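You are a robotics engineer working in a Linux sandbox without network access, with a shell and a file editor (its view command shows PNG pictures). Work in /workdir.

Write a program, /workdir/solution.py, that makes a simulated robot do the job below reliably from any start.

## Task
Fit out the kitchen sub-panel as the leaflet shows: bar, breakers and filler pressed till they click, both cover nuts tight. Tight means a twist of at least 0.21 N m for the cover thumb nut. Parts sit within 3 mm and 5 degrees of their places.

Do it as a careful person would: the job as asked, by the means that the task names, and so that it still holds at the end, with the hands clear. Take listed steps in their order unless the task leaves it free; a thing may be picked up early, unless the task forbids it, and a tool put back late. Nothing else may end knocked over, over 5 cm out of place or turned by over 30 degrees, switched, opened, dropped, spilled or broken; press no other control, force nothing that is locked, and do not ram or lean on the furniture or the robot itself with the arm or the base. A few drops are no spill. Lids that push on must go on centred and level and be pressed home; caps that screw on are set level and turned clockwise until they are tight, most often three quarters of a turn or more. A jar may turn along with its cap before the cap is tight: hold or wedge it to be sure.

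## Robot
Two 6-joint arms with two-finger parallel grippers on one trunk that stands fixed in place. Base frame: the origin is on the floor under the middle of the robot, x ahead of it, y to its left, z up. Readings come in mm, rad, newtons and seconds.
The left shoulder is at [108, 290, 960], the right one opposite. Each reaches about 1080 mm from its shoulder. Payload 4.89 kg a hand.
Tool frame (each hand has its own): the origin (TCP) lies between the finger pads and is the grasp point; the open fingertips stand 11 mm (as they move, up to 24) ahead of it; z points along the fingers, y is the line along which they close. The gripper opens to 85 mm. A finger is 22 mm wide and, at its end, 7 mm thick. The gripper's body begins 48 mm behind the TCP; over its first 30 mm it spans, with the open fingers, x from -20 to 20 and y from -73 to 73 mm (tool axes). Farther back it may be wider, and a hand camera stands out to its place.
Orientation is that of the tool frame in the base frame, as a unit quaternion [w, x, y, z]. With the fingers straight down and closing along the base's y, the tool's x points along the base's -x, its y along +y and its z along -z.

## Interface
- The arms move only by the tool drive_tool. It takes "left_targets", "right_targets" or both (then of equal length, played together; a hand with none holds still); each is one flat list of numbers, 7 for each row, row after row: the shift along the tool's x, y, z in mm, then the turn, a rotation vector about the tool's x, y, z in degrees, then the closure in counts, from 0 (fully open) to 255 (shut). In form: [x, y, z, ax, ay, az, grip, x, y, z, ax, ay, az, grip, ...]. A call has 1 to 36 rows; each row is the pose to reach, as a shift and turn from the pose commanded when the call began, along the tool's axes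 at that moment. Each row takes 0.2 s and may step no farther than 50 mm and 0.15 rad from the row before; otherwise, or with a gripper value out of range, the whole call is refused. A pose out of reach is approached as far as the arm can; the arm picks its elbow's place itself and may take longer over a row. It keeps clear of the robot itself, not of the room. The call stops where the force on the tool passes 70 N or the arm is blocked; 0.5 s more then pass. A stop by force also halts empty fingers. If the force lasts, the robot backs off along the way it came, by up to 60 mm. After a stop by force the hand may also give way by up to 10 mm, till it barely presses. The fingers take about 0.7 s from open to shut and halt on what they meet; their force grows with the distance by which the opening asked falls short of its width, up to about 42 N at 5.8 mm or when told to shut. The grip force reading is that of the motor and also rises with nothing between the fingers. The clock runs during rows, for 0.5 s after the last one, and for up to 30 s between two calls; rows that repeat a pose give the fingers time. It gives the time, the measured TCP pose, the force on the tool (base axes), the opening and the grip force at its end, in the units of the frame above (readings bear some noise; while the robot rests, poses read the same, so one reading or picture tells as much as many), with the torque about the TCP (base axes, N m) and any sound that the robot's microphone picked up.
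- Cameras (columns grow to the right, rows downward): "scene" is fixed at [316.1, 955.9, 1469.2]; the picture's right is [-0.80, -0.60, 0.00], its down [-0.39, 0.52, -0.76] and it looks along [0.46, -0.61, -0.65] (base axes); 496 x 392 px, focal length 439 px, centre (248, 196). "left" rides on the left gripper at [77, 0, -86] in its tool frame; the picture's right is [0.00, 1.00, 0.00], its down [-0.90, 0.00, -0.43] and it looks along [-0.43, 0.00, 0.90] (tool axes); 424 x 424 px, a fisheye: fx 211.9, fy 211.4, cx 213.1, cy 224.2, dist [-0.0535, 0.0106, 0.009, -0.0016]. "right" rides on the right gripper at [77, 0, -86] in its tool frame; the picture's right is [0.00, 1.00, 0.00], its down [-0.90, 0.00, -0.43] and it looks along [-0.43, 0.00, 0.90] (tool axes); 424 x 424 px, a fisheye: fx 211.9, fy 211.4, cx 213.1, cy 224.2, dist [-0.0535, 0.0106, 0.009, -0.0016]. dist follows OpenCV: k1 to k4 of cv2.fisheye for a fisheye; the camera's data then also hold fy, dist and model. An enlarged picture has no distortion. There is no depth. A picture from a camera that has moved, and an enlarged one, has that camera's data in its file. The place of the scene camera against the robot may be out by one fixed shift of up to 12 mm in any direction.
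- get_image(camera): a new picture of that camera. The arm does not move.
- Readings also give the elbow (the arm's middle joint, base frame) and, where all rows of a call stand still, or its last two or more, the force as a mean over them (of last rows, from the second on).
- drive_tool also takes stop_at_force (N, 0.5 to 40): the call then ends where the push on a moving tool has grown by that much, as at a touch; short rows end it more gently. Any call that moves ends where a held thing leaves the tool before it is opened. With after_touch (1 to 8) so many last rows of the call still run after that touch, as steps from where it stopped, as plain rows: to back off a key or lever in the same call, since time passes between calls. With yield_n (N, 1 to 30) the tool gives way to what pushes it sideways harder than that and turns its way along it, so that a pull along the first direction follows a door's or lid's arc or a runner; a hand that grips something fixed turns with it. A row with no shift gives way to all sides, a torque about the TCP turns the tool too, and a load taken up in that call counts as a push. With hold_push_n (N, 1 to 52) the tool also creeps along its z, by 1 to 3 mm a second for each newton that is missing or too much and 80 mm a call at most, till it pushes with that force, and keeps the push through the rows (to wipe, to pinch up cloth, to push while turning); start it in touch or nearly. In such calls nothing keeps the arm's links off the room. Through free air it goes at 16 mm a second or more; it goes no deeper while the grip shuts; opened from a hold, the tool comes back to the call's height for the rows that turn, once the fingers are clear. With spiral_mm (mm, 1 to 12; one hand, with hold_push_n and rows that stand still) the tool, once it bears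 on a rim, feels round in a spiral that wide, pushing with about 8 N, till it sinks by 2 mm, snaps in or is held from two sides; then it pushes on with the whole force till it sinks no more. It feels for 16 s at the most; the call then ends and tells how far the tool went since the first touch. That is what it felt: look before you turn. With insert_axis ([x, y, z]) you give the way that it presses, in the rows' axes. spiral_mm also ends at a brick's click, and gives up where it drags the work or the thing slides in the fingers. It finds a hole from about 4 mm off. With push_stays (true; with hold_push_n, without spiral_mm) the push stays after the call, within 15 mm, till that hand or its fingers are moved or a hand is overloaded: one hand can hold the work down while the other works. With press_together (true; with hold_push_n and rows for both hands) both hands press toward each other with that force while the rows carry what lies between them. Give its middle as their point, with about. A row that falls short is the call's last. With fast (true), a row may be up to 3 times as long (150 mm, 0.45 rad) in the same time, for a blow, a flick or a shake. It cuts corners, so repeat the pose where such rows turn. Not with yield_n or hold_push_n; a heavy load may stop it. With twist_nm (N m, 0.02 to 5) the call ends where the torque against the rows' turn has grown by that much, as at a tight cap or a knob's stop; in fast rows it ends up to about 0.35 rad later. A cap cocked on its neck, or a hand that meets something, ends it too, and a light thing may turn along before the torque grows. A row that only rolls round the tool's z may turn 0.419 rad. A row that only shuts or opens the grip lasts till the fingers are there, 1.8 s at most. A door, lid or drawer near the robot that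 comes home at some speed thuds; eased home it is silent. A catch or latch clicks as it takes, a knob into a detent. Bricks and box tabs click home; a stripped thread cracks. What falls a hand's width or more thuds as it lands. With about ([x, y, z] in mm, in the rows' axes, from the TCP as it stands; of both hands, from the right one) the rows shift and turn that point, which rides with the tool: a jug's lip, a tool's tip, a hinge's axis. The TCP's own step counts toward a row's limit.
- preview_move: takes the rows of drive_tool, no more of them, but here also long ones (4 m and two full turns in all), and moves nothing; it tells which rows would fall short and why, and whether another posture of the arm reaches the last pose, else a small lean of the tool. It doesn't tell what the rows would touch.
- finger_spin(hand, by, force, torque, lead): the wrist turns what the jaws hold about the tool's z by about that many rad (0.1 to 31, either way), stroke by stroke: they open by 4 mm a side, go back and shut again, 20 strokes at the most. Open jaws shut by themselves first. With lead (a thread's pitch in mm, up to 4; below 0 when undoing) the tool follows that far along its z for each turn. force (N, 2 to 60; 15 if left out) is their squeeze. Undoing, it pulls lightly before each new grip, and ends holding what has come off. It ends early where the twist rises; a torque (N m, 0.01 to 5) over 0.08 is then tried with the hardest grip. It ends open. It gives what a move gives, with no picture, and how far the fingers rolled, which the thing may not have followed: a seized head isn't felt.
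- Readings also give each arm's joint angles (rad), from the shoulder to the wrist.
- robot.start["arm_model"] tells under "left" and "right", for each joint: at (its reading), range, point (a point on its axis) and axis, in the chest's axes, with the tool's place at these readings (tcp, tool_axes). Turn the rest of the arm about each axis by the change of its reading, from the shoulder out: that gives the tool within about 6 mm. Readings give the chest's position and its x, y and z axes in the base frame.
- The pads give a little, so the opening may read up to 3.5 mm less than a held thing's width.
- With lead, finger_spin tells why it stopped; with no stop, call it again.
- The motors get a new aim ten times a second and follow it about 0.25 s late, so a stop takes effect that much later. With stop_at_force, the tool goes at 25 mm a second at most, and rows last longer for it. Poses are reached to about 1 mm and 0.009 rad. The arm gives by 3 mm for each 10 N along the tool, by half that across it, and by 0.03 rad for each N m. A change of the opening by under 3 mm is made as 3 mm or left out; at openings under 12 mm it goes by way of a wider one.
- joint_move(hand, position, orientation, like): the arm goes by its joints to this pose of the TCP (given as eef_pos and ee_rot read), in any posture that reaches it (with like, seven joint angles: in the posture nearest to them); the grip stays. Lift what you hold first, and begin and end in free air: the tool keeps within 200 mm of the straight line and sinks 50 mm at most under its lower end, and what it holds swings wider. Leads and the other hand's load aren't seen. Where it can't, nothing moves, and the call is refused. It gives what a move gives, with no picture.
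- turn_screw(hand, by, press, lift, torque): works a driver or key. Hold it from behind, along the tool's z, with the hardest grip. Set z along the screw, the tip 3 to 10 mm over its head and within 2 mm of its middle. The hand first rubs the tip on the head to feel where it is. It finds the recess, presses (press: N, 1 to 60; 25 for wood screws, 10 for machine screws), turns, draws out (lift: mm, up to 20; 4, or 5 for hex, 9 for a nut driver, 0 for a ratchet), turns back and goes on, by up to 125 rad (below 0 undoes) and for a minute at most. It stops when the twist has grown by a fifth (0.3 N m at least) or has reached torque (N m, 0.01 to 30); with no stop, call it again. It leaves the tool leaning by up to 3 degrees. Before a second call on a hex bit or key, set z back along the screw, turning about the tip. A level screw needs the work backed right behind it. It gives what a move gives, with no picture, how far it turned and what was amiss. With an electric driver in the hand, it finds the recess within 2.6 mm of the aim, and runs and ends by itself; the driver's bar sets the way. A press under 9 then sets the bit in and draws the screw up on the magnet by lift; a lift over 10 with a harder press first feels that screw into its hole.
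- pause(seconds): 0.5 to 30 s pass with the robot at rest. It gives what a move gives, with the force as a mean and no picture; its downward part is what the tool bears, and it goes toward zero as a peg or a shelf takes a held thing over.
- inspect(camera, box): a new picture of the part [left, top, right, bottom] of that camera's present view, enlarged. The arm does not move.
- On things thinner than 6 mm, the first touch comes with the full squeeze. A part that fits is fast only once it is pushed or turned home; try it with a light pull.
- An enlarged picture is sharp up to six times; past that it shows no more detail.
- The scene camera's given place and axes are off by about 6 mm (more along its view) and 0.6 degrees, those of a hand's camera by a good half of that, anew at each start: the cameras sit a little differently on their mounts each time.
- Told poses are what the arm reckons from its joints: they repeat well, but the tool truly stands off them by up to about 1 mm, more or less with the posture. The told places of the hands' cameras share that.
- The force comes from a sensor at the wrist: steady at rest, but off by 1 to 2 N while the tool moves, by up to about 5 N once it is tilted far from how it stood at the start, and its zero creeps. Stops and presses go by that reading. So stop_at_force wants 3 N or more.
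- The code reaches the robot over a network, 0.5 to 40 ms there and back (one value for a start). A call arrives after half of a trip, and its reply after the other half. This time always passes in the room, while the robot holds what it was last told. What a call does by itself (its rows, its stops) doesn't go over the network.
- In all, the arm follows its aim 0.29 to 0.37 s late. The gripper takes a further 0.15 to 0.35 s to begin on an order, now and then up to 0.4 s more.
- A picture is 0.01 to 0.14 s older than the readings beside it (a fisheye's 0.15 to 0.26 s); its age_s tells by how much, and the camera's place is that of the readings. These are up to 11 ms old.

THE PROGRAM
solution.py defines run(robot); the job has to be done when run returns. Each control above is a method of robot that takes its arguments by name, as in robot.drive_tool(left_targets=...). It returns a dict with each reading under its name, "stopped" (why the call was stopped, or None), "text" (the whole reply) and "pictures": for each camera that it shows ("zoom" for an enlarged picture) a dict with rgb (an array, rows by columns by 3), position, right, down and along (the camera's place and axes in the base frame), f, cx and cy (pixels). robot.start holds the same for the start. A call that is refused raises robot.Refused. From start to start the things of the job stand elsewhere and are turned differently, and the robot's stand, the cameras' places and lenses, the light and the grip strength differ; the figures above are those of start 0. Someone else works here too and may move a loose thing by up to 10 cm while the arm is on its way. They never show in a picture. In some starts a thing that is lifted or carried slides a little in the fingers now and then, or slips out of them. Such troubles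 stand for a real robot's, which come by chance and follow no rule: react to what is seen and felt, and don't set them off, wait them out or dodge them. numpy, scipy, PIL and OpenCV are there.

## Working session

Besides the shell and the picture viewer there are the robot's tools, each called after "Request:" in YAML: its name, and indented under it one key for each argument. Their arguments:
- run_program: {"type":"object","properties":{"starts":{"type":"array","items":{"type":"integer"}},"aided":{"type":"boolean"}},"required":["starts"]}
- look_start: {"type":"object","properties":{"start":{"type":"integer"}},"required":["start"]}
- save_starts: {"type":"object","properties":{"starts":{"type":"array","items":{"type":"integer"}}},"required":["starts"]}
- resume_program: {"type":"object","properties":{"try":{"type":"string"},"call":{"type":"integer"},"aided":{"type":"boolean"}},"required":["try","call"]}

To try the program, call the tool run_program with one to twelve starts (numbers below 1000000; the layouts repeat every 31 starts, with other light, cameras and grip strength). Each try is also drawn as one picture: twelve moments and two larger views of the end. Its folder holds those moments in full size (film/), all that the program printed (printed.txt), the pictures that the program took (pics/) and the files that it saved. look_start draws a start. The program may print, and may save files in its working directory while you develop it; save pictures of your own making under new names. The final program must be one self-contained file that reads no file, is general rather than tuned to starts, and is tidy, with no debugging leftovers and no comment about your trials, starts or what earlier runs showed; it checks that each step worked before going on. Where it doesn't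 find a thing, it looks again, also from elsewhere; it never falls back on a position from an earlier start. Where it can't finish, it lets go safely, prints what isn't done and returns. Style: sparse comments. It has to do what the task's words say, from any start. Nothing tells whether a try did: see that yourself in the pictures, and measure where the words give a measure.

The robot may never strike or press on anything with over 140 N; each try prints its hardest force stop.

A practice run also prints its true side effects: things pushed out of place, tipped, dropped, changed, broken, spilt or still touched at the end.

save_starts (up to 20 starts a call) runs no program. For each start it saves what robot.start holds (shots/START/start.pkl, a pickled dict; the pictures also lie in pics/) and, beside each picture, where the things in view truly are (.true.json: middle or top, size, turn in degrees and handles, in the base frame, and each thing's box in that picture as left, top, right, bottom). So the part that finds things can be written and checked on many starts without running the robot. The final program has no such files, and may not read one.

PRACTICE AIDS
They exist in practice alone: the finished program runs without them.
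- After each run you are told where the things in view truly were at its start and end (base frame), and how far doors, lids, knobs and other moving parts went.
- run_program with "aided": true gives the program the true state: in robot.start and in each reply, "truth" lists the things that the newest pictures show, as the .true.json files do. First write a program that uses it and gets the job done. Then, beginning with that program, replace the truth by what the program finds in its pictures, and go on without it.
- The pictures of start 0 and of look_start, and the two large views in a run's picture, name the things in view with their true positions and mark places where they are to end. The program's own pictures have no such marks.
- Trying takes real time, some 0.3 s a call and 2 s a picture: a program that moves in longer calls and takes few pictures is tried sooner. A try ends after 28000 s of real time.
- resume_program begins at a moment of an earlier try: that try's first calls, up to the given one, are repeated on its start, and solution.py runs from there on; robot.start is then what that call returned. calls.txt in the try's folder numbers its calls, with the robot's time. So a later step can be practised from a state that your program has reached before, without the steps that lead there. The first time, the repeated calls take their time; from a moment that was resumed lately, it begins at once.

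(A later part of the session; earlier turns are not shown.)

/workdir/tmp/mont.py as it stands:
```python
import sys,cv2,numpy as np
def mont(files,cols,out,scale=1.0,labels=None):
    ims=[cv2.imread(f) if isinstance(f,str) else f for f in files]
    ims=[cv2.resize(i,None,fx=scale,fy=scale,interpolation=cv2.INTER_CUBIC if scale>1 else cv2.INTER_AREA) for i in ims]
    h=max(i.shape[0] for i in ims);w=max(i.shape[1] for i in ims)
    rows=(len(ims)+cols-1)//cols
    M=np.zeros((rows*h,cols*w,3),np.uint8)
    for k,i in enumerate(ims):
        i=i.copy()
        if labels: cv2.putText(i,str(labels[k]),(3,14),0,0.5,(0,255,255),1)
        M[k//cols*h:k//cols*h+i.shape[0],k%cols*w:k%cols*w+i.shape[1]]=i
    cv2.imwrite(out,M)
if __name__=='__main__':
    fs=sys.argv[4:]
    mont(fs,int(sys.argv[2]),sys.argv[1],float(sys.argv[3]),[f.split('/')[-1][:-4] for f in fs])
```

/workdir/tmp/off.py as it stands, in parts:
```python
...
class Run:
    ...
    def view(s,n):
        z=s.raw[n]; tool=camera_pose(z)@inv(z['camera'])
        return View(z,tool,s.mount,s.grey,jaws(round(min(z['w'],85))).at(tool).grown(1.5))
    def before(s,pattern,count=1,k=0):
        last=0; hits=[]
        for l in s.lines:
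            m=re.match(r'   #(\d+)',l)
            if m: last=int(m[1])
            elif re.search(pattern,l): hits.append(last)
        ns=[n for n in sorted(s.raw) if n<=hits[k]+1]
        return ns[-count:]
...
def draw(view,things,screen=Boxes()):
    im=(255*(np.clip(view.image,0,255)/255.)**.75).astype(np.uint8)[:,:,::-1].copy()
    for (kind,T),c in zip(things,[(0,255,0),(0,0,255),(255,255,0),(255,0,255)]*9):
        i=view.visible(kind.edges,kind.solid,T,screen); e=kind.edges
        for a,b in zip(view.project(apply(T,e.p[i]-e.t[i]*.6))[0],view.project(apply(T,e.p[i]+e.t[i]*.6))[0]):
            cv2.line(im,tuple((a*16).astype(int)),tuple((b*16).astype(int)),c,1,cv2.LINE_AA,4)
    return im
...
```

Request:
run_program:
  starts: [11,14,15,16,19,20,24,26,28,29,44]

```text
start 11: the program ran to its end; ended at 1770 s after 615 calls; force stops 0; side effects: none; picture: runs/024_start11/film.png
truly, at the start (base frame, mm): sub-panel box middle [850.0, 380.0, 791.0], turned -90.0 degrees; sub-panel cover middle [805.0, 673.0, 780.0], turned 0.0 degrees; forty amp breaker middle [798.0, 25.0, 788.0], turned -90.0 degrees; ground fault breaker middle [672.0, 197.0, 766.0], turned -74.0 degrees; twenty amp breaker middle [694.0, 53.0, 766.0], turned 100.0 degrees; fifteen amp breaker middle [799.0, 100.0, 788.0], turned -90.0 degrees; ground fault breaker middle [799.0, 180.0, 788.0], turned -90.0 degrees; twenty amp breaker middle [694.0, 118.0, 788.0], turned -90.0 degrees; twenty amp breaker middle [693.0, 3.0, 788.0], turned -90.0 degrees; fifteen amp breaker middle [904.0, 164.0, 788.0], turned -90.0 degrees; neutral bar middle [667.0, 375.0, 767.0], turned -136.0 degrees; cover thumb nut middle [904.0, 89.0, 762.0], turned -90.0 degrees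; filler plate middle [649.0, 454.0, 766.0], turned 152.0 degrees; cover thumb nut middle [903.0, 24.0, 762.0], turned -90.0 degrees; folded orange t-shirt middle [804.0, -231.0, 774.0], turned -89.0 degrees; folded orange t-shirt middle [813.0, -229.0, 754.0], turned -91.0 degrees
truly, at the end (base frame, mm): sub-panel box middle [850.0, 380.0, 791.0], turned -90.0 degrees; sub-panel cover middle [851.0, 381.0, 826.0], turned -90.0 degrees; forty amp breaker middle [818.0, 482.0, 801.0], turned -90.0 degrees; ground fault breaker middle [817.0, 367.0, 801.0], turned -90.0 degrees; twenty amp breaker middle [817.0, 291.0, 801.0], turned -90.0 degrees; fifteen amp breaker middle [817.0, 393.0, 801.0], turned -90.0 degrees; ground fault breaker middle [818.0, 444.0, 800.0], turned -90.0 degrees; twenty amp breaker middle [817.0, 317.0, 801.0], turned -90.0 degrees; twenty amp breaker middle [817.0, 418.0, 801.0], turned -91.0 degrees; fifteen amp breaker middle [816.0, 266.0, 801.0], turned -90.0 degrees; neutral bar middle [908.0, 380.0, 786.0], turned -90.0 degrees; cover thumb nut middle [896.0, 512.0, 823.0], turned -81.0 degrees; filler plate middle [818.0, 343.0, 821.0], turned -90.0 degrees; cover thumb nut middle [894.0, 248.0, 823.0], turned -65.0 degrees; panel layout board middle [893.0, 380.0, 755.0], turned -90.0 degrees; sub-panel leaflet middle [1056.0, 379.0, 887.0], turned -90.0 degrees
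173 s: a part slipped out of the left hand
813 s: the 20 slipped out

start 14: the program ran to its end; ended at 1660 s after 571 calls; force stops 0; side effects: none; picture: runs/024_start14/film.png
truly, at the start (base frame, mm): sub-panel box middle [896.0, 346.0, 791.0], turned -90.0 degrees; sub-panel cover middle [849.0, 639.0, 780.0], turned 0.0 degrees; forty amp breaker middle [845.0, -9.0, 788.0], turned -90.0 degrees; ground fault breaker middle [752.0, 139.0, 766.0], turned -93.0 degrees; twenty amp breaker middle [745.0, 30.0, 766.0], turned -81.0 degrees; fifteen amp breaker middle [846.0, 66.0, 788.0], turned -90.0 degrees; ground fault breaker middle [766.0, 223.0, 766.0], turned 164.0 degrees; twenty amp breaker middle [741.0, 83.0, 788.0], turned -90.0 degrees; twenty amp breaker middle [740.0, -32.0, 788.0], turned -90.0 degrees; fifteen amp breaker middle [951.0, 131.0, 788.0], turned -90.0 degrees; neutral bar middle [692.0, 306.0, 760.0], turned -78.0 degrees; cover thumb nut middle [951.0, 56.0, 762.0], turned -90.0 degrees; filler plate middle [709.0, 480.0, 766.0], turned -113.0 degrees; cover thumb nut middle [674.0, 152.0, 762.0], turned 138.0 degrees; folded orange t-shirt middle [854.0, -231.0, 774.0], turned -89.0 degrees; folded orange t-shirt middle [863.0, -229.0, 754.0], turned -91.0 degrees
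truly, at the end (base frame, mm): sub-panel box middle [896.0, 346.0, 791.0], turned -90.0 degrees; sub-panel cover middle [897.0, 346.0, 826.0], turned -90.0 degrees; forty amp breaker middle [863.0, 447.0, 801.0], turned -90.0 degrees; ground fault breaker middle [863.0, 409.0, 801.0], turned -90.0 degrees; twenty amp breaker middle [863.0, 257.0, 801.0], turned -90.0 degrees; fifteen amp breaker middle [863.0, 358.0, 801.0], turned -90.0 degrees; ground fault breaker middle [863.0, 333.0, 801.0], turned -90.0 degrees; twenty amp breaker middle [863.0, 282.0, 801.0], turned -90.0 degrees; twenty amp breaker middle [863.0, 384.0, 801.0], turned -90.0 degrees; fifteen amp breaker middle [863.0, 231.0, 801.0], turned -90.0 degrees; neutral bar middle [954.0, 346.0, 786.0], turned -90.0 degrees; cover thumb nut middle [941.0, 214.0, 823.0], turned -74.0 degrees; filler plate middle [864.0, 308.0, 821.0], turned -90.0 degrees; cover thumb nut middle [941.0, 478.0, 823.0], turned 126.0 degrees; panel layout board middle [938.0, 346.0, 755.0], turned -90.0 degrees; sub-panel leaflet middle [1102.0, 346.0, 887.0], turned -90.0 degrees

start 15: the program ran to its end; ended at 5139 s after 2215 calls; force stops 0; side effects: none; picture: runs/024_start15/film.png
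truly, at the start (base frame, mm): sub-panel box middle [850.0, 360.0, 791.0], turned -91.0 degrees; sub-panel cover middle [810.0, 654.0, 780.0], turned -1.0 degrees; forty amp breaker middle [793.0, 6.0, 788.0], turned -91.0 degrees; ground fault breaker middle [694.0, 190.0, 766.0], turned -96.0 degrees; twenty amp breaker middle [687.0, 38.0, 766.0], turned 80.0 degrees; fifteen amp breaker middle [795.0, 81.0, 788.0], turned -91.0 degrees; ground fault breaker middle [796.0, 161.0, 788.0], turned -91.0 degrees; twenty amp breaker middle [690.0, 101.0, 788.0], turned -91.0 degrees; twenty amp breaker middle [688.0, -14.0, 788.0], turned -91.0 degrees; fifteen amp breaker middle [901.0, 144.0, 788.0], turned -91.0 degrees; neutral bar middle [695.0, 429.0, 760.0], turned -68.0 degrees; cover thumb nut middle [899.0, 69.0, 762.0], turned -91.0 degrees; filler plate middle [689.0, 524.0, 769.0], turned -91.0 degrees; cover thumb nut middle [898.0, 4.0, 762.0], turned -91.0 degrees; folded orange t-shirt middle [804.0, -231.0, 774.0], turned -89.0 degrees; folded orange t-shirt middle [813.0, -229.0, 754.0], turned -91.0 degrees
truly, at the end (base frame, mm): sub-panel box middle [851.0, 360.0, 791.0], turned -91.0 degrees; sub-panel cover middle [810.0, 654.0, 780.0], turned -1.0 degrees; forty amp breaker middle [820.0, 463.0, 801.0], turned -91.0 degrees; ground fault breaker middle [694.0, 190.0, 766.0], turned -96.0 degrees; twenty amp breaker middle [687.0, 38.0, 766.0], turned 79.0 degrees; fifteen amp breaker middle [805.0, 283.0, 802.0], turned -94.0 degrees; ground fault breaker middle [819.0, 424.0, 801.0], turned -91.0 degrees; twenty amp breaker middle [819.0, 400.0, 801.0], turned -91.0 degrees; twenty amp breaker middle [811.0, 337.0, 786.0], turned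 -1.0 degrees; fifteen amp breaker middle [803.0, 36.0, 788.0], turned -91.0 degrees; neutral bar middle [909.0, 359.0, 786.0], turned 89.0 degrees; cover thumb nut middle [899.0, 69.0, 762.0], turned -91.0 degrees; filler plate middle [689.0, 524.0, 769.0], turned -91.0 degrees; cover thumb nut middle [898.0, 4.0, 762.0], turned -91.0 degrees; folded orange t-shirt middle [804.0, -231.0, 774.0], turned -89.0 degrees; folded orange t-shirt middle [813.0, -229.0, 754.0], turned -91.0 degrees
311 s: the 40 slipped out
1452 s: the 40 was not found
1700 s: the 20 slipped out
2408 s: the 20 could not be set upright
2682 s: the 20 could not be set upright
2942 s: the 20 could not be set upright
3188 s: a part slipped out of the left hand
3444 s: the 15 did not go into its seat
3634 s: the 15 did not go into its seat
3828 s: the 15 did not go into its seat
4030 s: the 15 did not go into its seat
4224 s: the 15 did not go into its seat
4388 s: a part slipped out of the left hand
4444 s: the 15 is askew in the hand
5124 s: the 15 did not go into its seat
Not done: 15 breaker in slot 5, GF breaker in slot 6, 20 breaker in slot 8, 20 breaker in slot 9, 15 breaker in slot 10, cover, filler plate, left thumb nut, right thumb nut

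start 16: the program ran to its end; ended at 1833 s after 909 calls; force stops 0; side effects: none; picture: runs/024_start16/film.png
truly, at the start (base frame, mm): sub-panel box middle [846.0, 346.0, 791.0], turned -90.0 degrees; sub-panel cover middle [799.0, 639.0, 780.0], turned 0.0 degrees; forty amp breaker middle [795.0, -9.0, 788.0], turned -90.0 degrees; ground fault breaker middle [709.0, 215.0, 766.0], turned 2.0 degrees; twenty amp breaker middle [647.0, 20.0, 766.0], turned -61.0 degrees; fifteen amp breaker middle [796.0, 66.0, 788.0], turned -90.0 degrees; ground fault breaker middle [651.0, 165.0, 766.0], turned 174.0 degrees; twenty amp breaker middle [724.0, 86.0, 766.0], turned 172.0 degrees; twenty amp breaker middle [690.0, -32.0, 788.0], turned -90.0 degrees; fifteen amp breaker middle [901.0, 131.0, 788.0], turned -90.0 degrees; neutral bar middle [650.0, 366.0, 760.0], turned 93.0 degrees; cover thumb nut middle [901.0, 56.0, 762.0], turned -90.0 degrees; filler plate middle [703.0, 354.0, 766.0], turned -117.0 degrees; cover thumb nut middle [900.0, -9.0, 762.0], turned -90.0 degrees; folded orange t-shirt middle [804.0, -231.0, 774.0], turned -89.0 degrees; folded orange t-shirt middle [813.0, -229.0, 754.0], turned -91.0 degrees
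truly, at the end (base frame, mm): sub-panel box middle [846.0, 346.0, 791.0], turned -90.0 degrees; sub-panel cover middle [799.0, 639.0, 780.0], turned 0.0 degrees; forty amp breaker middle [813.0, 447.0, 801.0], turned -90.0 degrees; ground fault breaker middle [710.0, 215.0, 766.0], turned 3.0 degrees; twenty amp breaker middle [647.0, 20.0, 766.0], turned -58.0 degrees; fifteen amp breaker middle [746.0, 96.0, 788.0], turned -90.0 degrees; ground fault breaker middle [813.0, 409.0, 801.0], turned -90.0 degrees; twenty amp breaker middle [813.0, 384.0, 800.0], turned -90.0 degrees; twenty amp breaker middle [795.0, 330.0, 789.0], turned -180.0 degrees; fifteen amp breaker middle [806.0, 7.0, 788.0], turned -90.0 degrees; neutral bar middle [904.0, 346.0, 786.0], turned 90.0 degrees; cover thumb nut middle [901.0, 56.0, 762.0], turned -90.0 degrees; filler plate middle [703.0, 354.0, 766.0], turned -112.0 degrees; cover thumb nut middle [901.0, -9.0, 762.0], turned -90.0 degrees; panel layout board middle [888.0, 346.0, 755.0], turned -90.0 degrees; folded orange t-shirt middle [804.0, -231.0, 774.0], turned -89.0 degrees
303 s: the 40 slipped out
516 s: the 20 slipped out
810 s: the 15 did not go into its seat
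816 s: a part slipped out of the left hand
1008 s: the 15 did not go into its seat
1199 s: the 15 did not go into its seat
1388 s: the 15 did not go into its seat
1580 s: the 15 did not go into its seat
1626 s: a part slipped out of the left hand
1816 s: the 15 did not go into its seat
Not done: 15 breaker in slot 5, GF breaker in slot 6, 20 breaker in slot 8, 20 breaker in slot 9, 15 breaker in slot 10, cover, filler plate, left thumb nut, right thumb nut

start 19: the program ran to its end; ended at 6070 s after 2321 calls; force stops 0; side effects: none; picture: runs/024_start19/film.png
truly, at the start (base frame, mm): sub-panel box middle [846.0, 346.0, 791.0], turned -90.0 degrees; sub-panel cover middle [799.0, 639.0, 780.0], turned 0.0 degrees; forty amp breaker middle [795.0, -9.0, 788.0], turned -90.0 degrees; ground fault breaker middle [691.0, 141.0, 788.0], turned -90.0 degrees; twenty amp breaker middle [645.0, 56.0, 766.0], turned 113.0 degrees; fifteen amp breaker middle [796.0, 66.0, 788.0], turned -90.0 degrees; ground fault breaker middle [796.0, 146.0, 788.0], turned -90.0 degrees; twenty amp breaker middle [651.0, 218.0, 766.0], turned -107.0 degrees; twenty amp breaker middle [690.0, -32.0, 788.0], turned -90.0 degrees; fifteen amp breaker middle [901.0, 131.0, 788.0], turned -90.0 degrees; neutral bar middle [694.0, 339.0, 760.0], turned 88.0 degrees; cover thumb nut middle [901.0, 56.0, 762.0], turned -90.0 degrees; filler plate middle [704.0, 491.0, 766.0], turned 145.0 degrees; cover thumb nut middle [999.0, 8.0, 762.0], turned -7.0 degrees; folded orange t-shirt middle [804.0, -231.0, 774.0], turned -89.0 degrees; folded orange t-shirt middle [813.0, -229.0, 754.0], turned -91.0 degrees
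truly, at the end (base frame, mm): sub-panel box middle [846.0, 346.0, 791.0], turned -90.0 degrees; sub-panel cover middle [799.0, 639.0, 780.0], turned 0.0 degrees; forty amp breaker middle [795.0, -9.0, 788.0], turned -90.0 degrees; ground fault breaker middle [691.0, 141.0, 788.0], turned -90.0 degrees; twenty amp breaker middle [645.0, 56.0, 766.0], turned 112.0 degrees; fifteen amp breaker middle [796.0, 66.0, 788.0], turned -90.0 degrees; ground fault breaker middle [796.0, 146.0, 788.0], turned -90.0 degrees; twenty amp breaker middle [651.0, 218.0, 766.0], turned -107.0 degrees; twenty amp breaker middle [690.0, -32.0, 788.0], turned -90.0 degrees; fifteen amp breaker middle [901.0, 131.0, 788.0], turned -90.0 degrees; neutral bar middle [857.0, 295.0, 785.0], turned 35.0 degrees; cover thumb nut middle [901.0, 56.0, 762.0], turned -90.0 degrees; filler plate middle [704.0, 491.0, 766.0], turned 143.0 degrees; cover thumb nut middle [999.0, 8.0, 762.0], turned -7.0 degrees
249 s: the left hand did not arrive: out of reach
1514 s: the bar was not found
2286 s: the bar was not found
3053 s: the bar was not found
3807 s: the bar was not found
4560 s: the bar was not found
5310 s: the bar was not found
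6070 s: the bar was not found
Not done: neutral bar, 40 breaker in slot 1, GF breaker in slot 3, 20 breaker in slot 4, 15 breaker in slot 5, GF breaker in slot 6, 20 breaker in slot 8, 20 breaker in slot 9, 15 breaker in slot 10, cover, filler plate, left thumb nut, right thumb nut

start 20: the program ran to its end; ended at 6335 s after 2729 calls; force stops 0; side effects: none; picture: runs/024_start20/film.png
truly, at the start (base frame, mm): sub-panel box middle [900.0, 362.0, 791.0], turned -91.0 degrees; sub-panel cover middle [859.0, 656.0, 780.0], turned -1.0 degrees; forty amp breaker middle [844.0, 8.0, 788.0], turned -91.0 degrees; ground fault breaker middle [722.0, 208.0, 766.0], turned 130.0 degrees; twenty amp breaker middle [740.0, 45.0, 788.0], turned -91.0 degrees; fifteen amp breaker middle [845.0, 83.0, 788.0], turned -91.0 degrees; ground fault breaker middle [847.0, 163.0, 788.0], turned -91.0 degrees; twenty amp breaker middle [741.0, 103.0, 788.0], turned -91.0 degrees; twenty amp breaker middle [738.0, -12.0, 788.0], turned -91.0 degrees; fifteen amp breaker middle [951.0, 146.0, 788.0], turned -91.0 degrees; neutral bar middle [719.0, 336.0, 767.0], turned 132.0 degrees; cover thumb nut middle [950.0, 71.0, 762.0], turned -91.0 degrees; filler plate middle [713.0, 449.0, 766.0], turned -147.0 degrees; cover thumb nut middle [949.0, 6.0, 762.0], turned -91.0 degrees; folded orange t-shirt middle [854.0, -231.0, 774.0], turned -89.0 degrees; folded orange t-shirt middle [863.0, -229.0, 754.0], turned -91.0 degrees
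truly, at the end (base frame, mm): sub-panel box middle [901.0, 362.0, 791.0], turned -91.0 degrees; sub-panel cover middle [900.0, 362.0, 826.0], turned -91.0 degrees; forty amp breaker middle [869.0, 465.0, 801.0], turned -91.0 degrees; ground fault breaker middle [867.0, 350.0, 801.0], turned -91.0 degrees; twenty amp breaker middle [866.0, 274.0, 801.0], turned -91.0 degrees; fifteen amp breaker middle [868.0, 376.0, 801.0], turned -91.0 degrees; ground fault breaker middle [869.0, 426.0, 801.0], turned -91.0 degrees; twenty amp breaker middle [866.0, 299.0, 801.0], turned -91.0 degrees; twenty amp breaker middle [868.0, 401.0, 801.0], turned -91.0 degrees; fifteen amp breaker middle [865.0, 249.0, 801.0], turned -91.0 degrees; neutral bar middle [959.0, 361.0, 786.0], turned 89.0 degrees; cover thumb nut middle [950.0, 71.0, 762.0], turned -91.0 degrees; filler plate middle [856.0, 326.0, 832.0], turned -70.0 degrees; cover thumb nut middle [949.0, 6.0, 762.0], turned -91.0 degrees
428 s: a part slipped out of the left hand
543 s: a part slipped out of the left hand
649 s: a part slipped out of the left hand
1150 s: the filler slipped out
2250 s: the filler was not found
2940 s: the filler was not found
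3623 s: the filler was not found
4307 s: the filler was not found
4984 s: the filler was not found
5662 s: the filler was not found
6335 s: the filler was not found
Not done: filler plate, left thumb nut, right thumb nut

start 24: the program ran to its end; ended at 600 s after 154 calls; force stops 0; side effects: none; picture: runs/024_start24/film.png
truly, at the start (base frame, mm): sub-panel box middle [846.0, 358.0, 791.0], turned -91.0 degrees; sub-panel cover middle [802.0, 652.0, 780.0], turned -1.0 degrees; forty amp breaker middle [793.0, 4.0, 788.0], turned -91.0 degrees; ground fault breaker middle [690.0, 206.0, 766.0], turned -47.0 degrees; twenty amp breaker middle [635.0, 263.0, 766.0], turned 172.0 degrees; fifteen amp breaker middle [614.0, 65.0, 766.0], turned -178.0 degrees; ground fault breaker middle [794.0, 159.0, 788.0], turned -91.0 degrees; twenty amp breaker middle [689.0, 97.0, 788.0], turned -91.0 degrees; twenty amp breaker middle [685.0, 25.0, 766.0], turned -48.0 degrees; fifteen amp breaker middle [899.0, 143.0, 788.0], turned -91.0 degrees; neutral bar middle [657.0, 407.0, 760.0], turned -114.0 degrees; cover thumb nut middle [898.0, 68.0, 762.0], turned -91.0 degrees; filler plate middle [722.0, 518.0, 766.0], turned -167.0 degrees; cover thumb nut middle [898.0, 3.0, 762.0], turned -91.0 degrees; folded orange t-shirt middle [804.0, -231.0, 774.0], turned -89.0 degrees; folded orange t-shirt middle [813.0, -229.0, 754.0], turned -91.0 degrees
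truly, at the end (base frame, mm): sub-panel box middle [846.0, 358.0, 791.0], turned -91.0 degrees; sub-panel cover middle [802.0, 652.0, 780.0], turned -1.0 degrees; forty amp breaker middle [793.0, 4.0, 788.0], turned -91.0 degrees; ground fault breaker middle [690.0, 206.0, 766.0], turned -47.0 degrees; twenty amp breaker middle [635.0, 263.0, 766.0], turned 172.0 degrees; fifteen amp breaker middle [614.0, 65.0, 766.0], turned -178.0 degrees; ground fault breaker middle [794.0, 159.0, 788.0], turned -91.0 degrees; twenty amp breaker middle [689.0, 97.0, 788.0], turned -91.0 degrees; twenty amp breaker middle [685.0, 25.0, 766.0], turned -48.0 degrees; fifteen amp breaker middle [899.0, 143.0, 788.0], turned -91.0 degrees; neutral bar middle [839.0, 282.0, 780.0], turned 180.0 degrees; cover thumb nut middle [898.0, 68.0, 762.0], turned -91.0 degrees; filler plate middle [722.0, 518.0, 766.0], turned -166.0 degrees; cover thumb nut middle [898.0, 3.0, 762.0], turned -91.0 degrees; panel layout board middle [888.0, 358.0, 755.0], turned -91.0 degrees; sub-panel leaflet middle [1052.0, 357.0, 887.0], turned -91.0 degrees
248 s: drive_tool was refused: row 1 steps farther than a row can; nothing moved
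316 s: there is no way to take the bar
374 s: there is no way to take the bar
421 s: there is no way to take the bar
460 s: there is no way to take the bar
502 s: there is no way to take the bar
539 s: there is no way to take the bar
584 s: there is no way to take the bar
Not done: neutral bar, 40 breaker in slot 1, GF breaker in slot 3, 20 breaker in slot 4, 15 breaker in slot 5, GF breaker in slot 6, 20 breaker in slot 8, 20 breaker in slot 9, 15 breaker in slot 10, cover, filler plate, left thumb nut, right thumb nut

start 26: the program ran to its end; ended at 1872 s after 762 calls; force stops 0; side effects: none; picture: runs/024_start26/film.png
truly, at the start (base frame, mm): sub-panel box middle [851.0, 363.0, 791.0], turned -90.0 degrees; sub-panel cover middle [803.0, 656.0, 780.0], turned 0.0 degrees; forty amp breaker middle [802.0, 8.0, 788.0], turned -90.0 degrees; ground fault breaker middle [696.0, 157.0, 788.0], turned -90.0 degrees; twenty amp breaker middle [697.0, 42.0, 788.0], turned -90.0 degrees; fifteen amp breaker middle [641.0, 91.0, 766.0], turned -86.0 degrees; ground fault breaker middle [801.0, 163.0, 788.0], turned -90.0 degrees; twenty amp breaker middle [671.0, 220.0, 766.0], turned 83.0 degrees; twenty amp breaker middle [697.0, -15.0, 788.0], turned -90.0 degrees; fifteen amp breaker middle [906.0, 148.0, 788.0], turned -90.0 degrees; neutral bar middle [667.0, 349.0, 767.0], turned -112.0 degrees; cover thumb nut middle [907.0, 73.0, 762.0], turned -90.0 degrees; filler plate middle [658.0, 513.0, 766.0], turned -118.0 degrees; cover thumb nut middle [732.0, 114.0, 762.0], turned -76.0 degrees; folded orange t-shirt middle [804.0, -231.0, 774.0], turned -89.0 degrees; folded orange t-shirt middle [813.0, -229.0, 754.0], turned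 -91.0 degrees
truly, at the end (base frame, mm): sub-panel box middle [851.0, 363.0, 791.0], turned -90.0 degrees; sub-panel cover middle [851.0, 363.0, 826.0], turned -90.0 degrees; forty amp breaker middle [818.0, 464.0, 801.0], turned -90.0 degrees; ground fault breaker middle [818.0, 350.0, 801.0], turned -90.0 degrees; twenty amp breaker middle [818.0, 401.0, 801.0], turned -90.0 degrees; fifteen amp breaker middle [818.0, 248.0, 801.0], turned -90.0 degrees; ground fault breaker middle [818.0, 426.0, 801.0], turned -90.0 degrees; twenty amp breaker middle [818.0, 274.0, 801.0], turned -90.0 degrees; twenty amp breaker middle [818.0, 299.0, 801.0], turned -90.0 degrees; fifteen amp breaker middle [818.0, 375.0, 801.0], turned -90.0 degrees; neutral bar middle [909.0, 363.0, 786.0], turned -90.0 degrees; cover thumb nut middle [907.0, 73.0, 762.0], turned -90.0 degrees; filler plate middle [658.0, 513.0, 766.0], turned -94.0 degrees; cover thumb nut middle [732.0, 114.0, 762.0], turned -76.0 degrees; folded orange t-shirt middle [804.0, -231.0, 774.0], turned -89.0 degrees; folded orange t-shirt middle [813.0, -229.0, 754.0], turned -91.0 degrees
373 s: a part slipped out of the left hand
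721 s: the fingers met something on their way
1067 s: the cover slipped out
1227 s: the cover was not found
1335 s: the cover was not found
1442 s: the cover was not found
1550 s: the cover was not found
1657 s: the cover was not found
1765 s: the cover was not found
1872 s: the cover was not found
Not done: cover, filler plate, left thumb nut, right thumb nut

start 28: the program ran to its end; ended at 1781 s after 702 calls; force stops 0; side effects: none; picture: runs/024_start28/film.png
truly, at the start (base frame, mm): sub-panel box middle [857.0, 369.0, 791.0], turned -92.0 degrees; sub-panel cover middle [822.0, 663.0, 780.0], turned -2.0 degrees; forty amp breaker middle [793.0, 16.0, 788.0], turned -92.0 degrees; ground fault breaker middle [632.0, 177.0, 766.0], turned 128.0 degrees; twenty amp breaker middle [690.0, 55.0, 788.0], turned -92.0 degrees; fifteen amp breaker middle [796.0, 91.0, 788.0], turned -92.0 degrees; ground fault breaker middle [800.0, 171.0, 788.0], turned -92.0 degrees; twenty amp breaker middle [650.0, 106.0, 766.0], turned 94.0 degrees; twenty amp breaker middle [688.0, -2.0, 788.0], turned -92.0 degrees; fifteen amp breaker middle [904.0, 152.0, 788.0], turned -92.0 degrees; neutral bar middle [663.0, 328.0, 765.0], turned -51.0 degrees; cover thumb nut middle [901.0, 77.0, 762.0], turned -92.0 degrees; filler plate middle [727.0, 430.0, 766.0], turned -157.0 degrees; cover thumb nut middle [898.0, 12.0, 762.0], turned -92.0 degrees; folded orange t-shirt middle [804.0, -231.0, 774.0], turned -89.0 degrees; folded orange t-shirt middle [813.0, -229.0, 754.0], turned -91.0 degrees
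truly, at the end (base frame, mm): sub-panel box middle [858.0, 369.0, 791.0], turned -92.0 degrees; sub-panel cover middle [841.0, 590.0, 812.0], turned -25.0 degrees; forty amp breaker middle [829.0, 471.0, 801.0], turned -92.0 degrees; ground fault breaker middle [824.0, 357.0, 801.0], turned -92.0 degrees; twenty amp breaker middle [826.0, 408.0, 801.0], turned -92.0 degrees; fifteen amp breaker middle [825.0, 383.0, 801.0], turned -93.0 degrees; ground fault breaker middle [827.0, 433.0, 801.0], turned -92.0 degrees; twenty amp breaker middle [821.0, 281.0, 801.0], turned -92.0 degrees; twenty amp breaker middle [822.0, 306.0, 801.0], turned -93.0 degrees; fifteen amp breaker middle [820.0, 256.0, 801.0], turned -92.0 degrees; neutral bar middle [915.0, 366.0, 786.0], turned -92.0 degrees; cover thumb nut middle [901.0, 77.0, 762.0], turned -92.0 degrees; filler plate middle [727.0, 430.0, 766.0], turned -165.0 degrees; cover thumb nut middle [898.0, 12.0, 762.0], turned -92.0 degrees; folded orange t-shirt middle [804.0, -231.0, 774.0], turned -89.0 degrees; folded orange t-shirt middle [813.0, -229.0, 754.0], turned -91.0 degrees
890 s: the left hand did not arrive: out of reach
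1062 s: the cover was not found
1182 s: the cover was not found
1302 s: the cover was not found
1421 s: the cover was not found
1540 s: the cover was not found
1661 s: the cover was not found
1781 s: the cover was not found
Not done: cover, filler plate, left thumb nut, right thumb nut

start 29: the program ran to its end; ended at 1624 s after 687 calls; force stops 0; side effects: none; picture: runs/024_start29/film.png
truly, at the start (base frame, mm): sub-panel box middle [852.0, 372.0, 791.0], turned -91.0 degrees; sub-panel cover middle [809.0, 666.0, 780.0], turned -1.0 degrees; forty amp breaker middle [796.0, 18.0, 788.0], turned -91.0 degrees; ground fault breaker middle [693.0, 170.0, 788.0], turned -91.0 degrees; twenty amp breaker middle [691.0, 55.0, 788.0], turned -91.0 degrees; fifteen amp breaker middle [797.0, 93.0, 788.0], turned -91.0 degrees; ground fault breaker middle [798.0, 173.0, 788.0], turned -91.0 degrees; twenty amp breaker middle [692.0, 112.0, 788.0], turned -91.0 degrees; twenty amp breaker middle [691.0, -3.0, 788.0], turned -91.0 degrees; fifteen amp breaker middle [903.0, 156.0, 788.0], turned -91.0 degrees; neutral bar middle [651.0, 378.0, 763.0], turned 66.0 degrees; cover thumb nut middle [902.0, 81.0, 762.0], turned -91.0 degrees; filler plate middle [693.0, 489.0, 766.0], turned -104.0 degrees; cover thumb nut middle [697.0, 217.0, 762.0], turned -44.0 degrees
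truly, at the end (base frame, mm): sub-panel box middle [852.0, 372.0, 791.0], turned -91.0 degrees; sub-panel cover middle [851.0, 373.0, 826.0], turned -91.0 degrees; forty amp breaker middle [821.0, 474.0, 801.0], turned -91.0 degrees; ground fault breaker middle [819.0, 360.0, 801.0], turned -91.0 degrees; twenty amp breaker middle [818.0, 309.0, 801.0], turned -91.0 degrees; fifteen amp breaker middle [819.0, 385.0, 801.0], turned -91.0 degrees; ground fault breaker middle [820.0, 436.0, 801.0], turned -91.0 degrees; twenty amp breaker middle [817.0, 284.0, 801.0], turned -91.0 degrees; twenty amp breaker middle [819.0, 411.0, 801.0], turned -91.0 degrees; fifteen amp breaker middle [817.0, 258.0, 801.0], turned -91.0 degrees; neutral bar middle [910.0, 371.0, 786.0], turned -91.0 degrees; cover thumb nut middle [902.0, 81.0, 762.0], turned -91.0 degrees; filler plate middle [693.0, 489.0, 766.0], turned -30.0 degrees; cover thumb nut middle [697.0, 217.0, 762.0], turned -44.0 degrees; folded orange t-shirt middle [804.0, -231.0, 774.0], turned -89.0 degrees; folded orange t-shirt middle [813.0, -229.0, 754.0], turned -91.0 degrees
631 s: a part slipped out of the left hand
814 s: the cover slipped out
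975 s: the cover was not found
1083 s: the cover was not found
1191 s: the cover was not found
1299 s: the cover was not found
1408 s: the cover was not found
1516 s: the cover was not found
1624 s: the cover was not found
Not done: cover, filler plate, left thumb nut, right thumb nut

start 44: the program ran to its end; ended at 1873 s after 776 calls; force stops 0; side effects: none; picture: runs/024_start44/film.png
truly, at the start (base frame, mm): sub-panel box middle [894.0, 359.0, 791.0], turned -90.0 degrees; sub-panel cover middle [847.0, 652.0, 780.0], turned 0.0 degrees; forty amp breaker middle [844.0, 4.0, 788.0], turned -90.0 degrees; ground fault breaker middle [738.0, 195.0, 766.0], turned 38.0 degrees; twenty amp breaker middle [739.0, 39.0, 788.0], turned -90.0 degrees; fifteen amp breaker middle [844.0, 79.0, 788.0], turned -90.0 degrees; ground fault breaker middle [844.0, 159.0, 788.0], turned -90.0 degrees; twenty amp breaker middle [712.0, 89.0, 766.0], turned -89.0 degrees; twenty amp breaker middle [739.0, -18.0, 788.0], turned -90.0 degrees; fifteen amp breaker middle [949.0, 144.0, 788.0], turned -90.0 degrees; neutral bar middle [754.0, 322.0, 760.0], turned -102.0 degrees; cover thumb nut middle [949.0, 69.0, 762.0], turned -90.0 degrees; filler plate middle [716.0, 467.0, 766.0], turned 144.0 degrees; cover thumb nut middle [949.0, 4.0, 762.0], turned -90.0 degrees
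truly, at the end (base frame, mm): sub-panel box middle [895.0, 359.0, 791.0], turned -90.0 degrees; sub-panel cover middle [894.0, 359.0, 826.0], turned -90.0 degrees; forty amp breaker middle [862.0, 461.0, 801.0], turned -90.0 degrees; ground fault breaker middle [862.0, 346.0, 801.0], turned -90.0 degrees; twenty amp breaker middle [862.0, 296.0, 801.0], turned -90.0 degrees; fifteen amp breaker middle [862.0, 372.0, 801.0], turned -90.0 degrees; ground fault breaker middle [862.0, 423.0, 801.0], turned -90.0 degrees; twenty amp breaker middle [862.0, 270.0, 801.0], turned -90.0 degrees; twenty amp breaker middle [862.0, 397.0, 801.0], turned -90.0 degrees; fifteen amp breaker middle [862.0, 245.0, 801.0], turned -90.0 degrees; neutral bar middle [953.0, 359.0, 786.0], turned -90.0 degrees; cover thumb nut middle [949.0, 69.0, 762.0], turned -90.0 degrees; filler plate middle [716.0, 467.0, 766.0], turned 121.0 degrees; cover thumb nut middle [949.0, 4.0, 762.0], turned -90.0 degrees; folded orange t-shirt middle [854.0, -231.0, 774.0], turned -89.0 degrees; folded orange t-shirt middle [863.0, -229.0, 754.0], turned -91.0 degrees
226 s: the fingers did not close on the part
905 s: a part slipped out of the left hand
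1125 s: a part slipped out of the left hand
1271 s: the cover was not found
1371 s: the cover was not found
1471 s: the cover was not found
1572 s: the cover was not found
1672 s: the cover was not found
1772 s: the cover was not found
1873 s: the cover was not found
Not done: cover, filler plate, left thumb nut, right thumb nut
```

```bash
cd /workdir
for s in 11 15 16 19 20 24 26 28 29 44; do echo "== $s"; grep -n "DROP\|^found\|^cover \[" runs/024_start$s/trace.txt | awk '/DROP/{p=1} p' | cut -c1-90 | head -9; done; ls runs/024_start15/film | head -20; ls -la runs/024_start15/views.pkl; df -h /workdir | tail -1
```

```text
== 11
381:DROP 20 breaker in slot 9 16 20
460:found 20 [ -34.72 -115.52   41.27] 73.22
== 15
147:DROP 40 breaker in slot 1 11 16
743:found 40 [-36.13  65.23  60.06] 19.53
812:DROP 20 breaker in slot 4 10 14
1092:found GF [-152.52 -174.     12.7 ] 90.25
1142:found GF [-152.29 -173.98   12.42] 89.93
1192:found GF [-152.37 -173.98   12.66] 90.09
1243:found GF [-152.46 -174.04   12.81] 90.02
1294:found GF [-152.47 -173.88   12.39] 90.04
1344:found GF [-152.42 -173.94   12.65] 89.94
== 16
141:DROP 40 breaker in slot 1 9 16
158:found 40 [-9.85  7.88 58.17] 0.30
251:DROP 20 breaker in slot 4 7 14
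267:found 20 [-51.21 -15.18  34.84] 90.32
441:found 15 [-101.55 -272.89   34.5 ] 0.00
951:found 15 [ -39.63 -338.44   34.5 ] 0.00
== 19
123:DROP neutral bar 23 35
661:found filler [-141.53  145.2    12.98] 90.49
== 20
567:DROP filler plate 16 20
== 24
113:DROP neutral bar 25 36
132:found bar [-75.21 -18.42  28.08] 60.34
== 26
516:DROP cover 17 21
== 28
406:DROP cover 6 21
415:cover [-27.31 229.31  12.5 ] 65.49 0.24
434:cover [-26.4  230.55  13.82] 65.94 0.26
460:cover [ -9.49 222.3   13.2 ] 65.58 0.24
480:cover [-10.96 223.5   14.32] 65.87 0.26
505:cover [-11.59 224.05  14.1 ] 65.84 0.24
525:cover [-12.24 223.23  14.18] 65.44 0.26
550:cover [-11.43 222.73  13.21] 65.49 0.25
570:cover [-12.5  224.07  14.51] 65.78 0.23
== 29
400:DROP cover 17 21
== 44
504:DROP cover 17 21
00_0s.png
01_97s.png
02_203s.png
03_398s.png
04_841s.png
05_1291s.png
06_1603s.png
07_2221s.png
08_3046s.png
09_3954s.png
10_4386s.png
11_5139s.png
-rw-r--r-- 1 agent agent 190149106 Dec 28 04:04 runs/024_start15/views.pkl
/dev/vda        252G  6.3G   75G   8% /
```

```bash
cd /workdir/tmp && cat > t7.py <<'EOF'
from off import *
ims=[];lab=[]
for s,k in ((15,0),(15,1),(16,1),(19,0),(20,0),(24,0),(26,0),(28,0)):
    r=Run('024_start%d'%s)
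    n0=r.before('^DROP',1,k)[0]
    ns=[n for n in sorted(r.raw) if n>n0][:3]
    print(s,ns)
    for n in ns[:2]: ims.append(draw(r.view(n),[])); lab.append('%d #%d'%(s,n))
mont(ims,4,'m.png',0.8,lab)
EOF
python3 t7.py
```

```text
15 [122, 123, 130]
15 [697, 698, 706]
16 [216, 217, 225]
19 [99, 101, 104]
20 [488, 495, 497]
24 [98, 100, 103]
26 [445, 452, 454]
28 [370, 372, 375]
```

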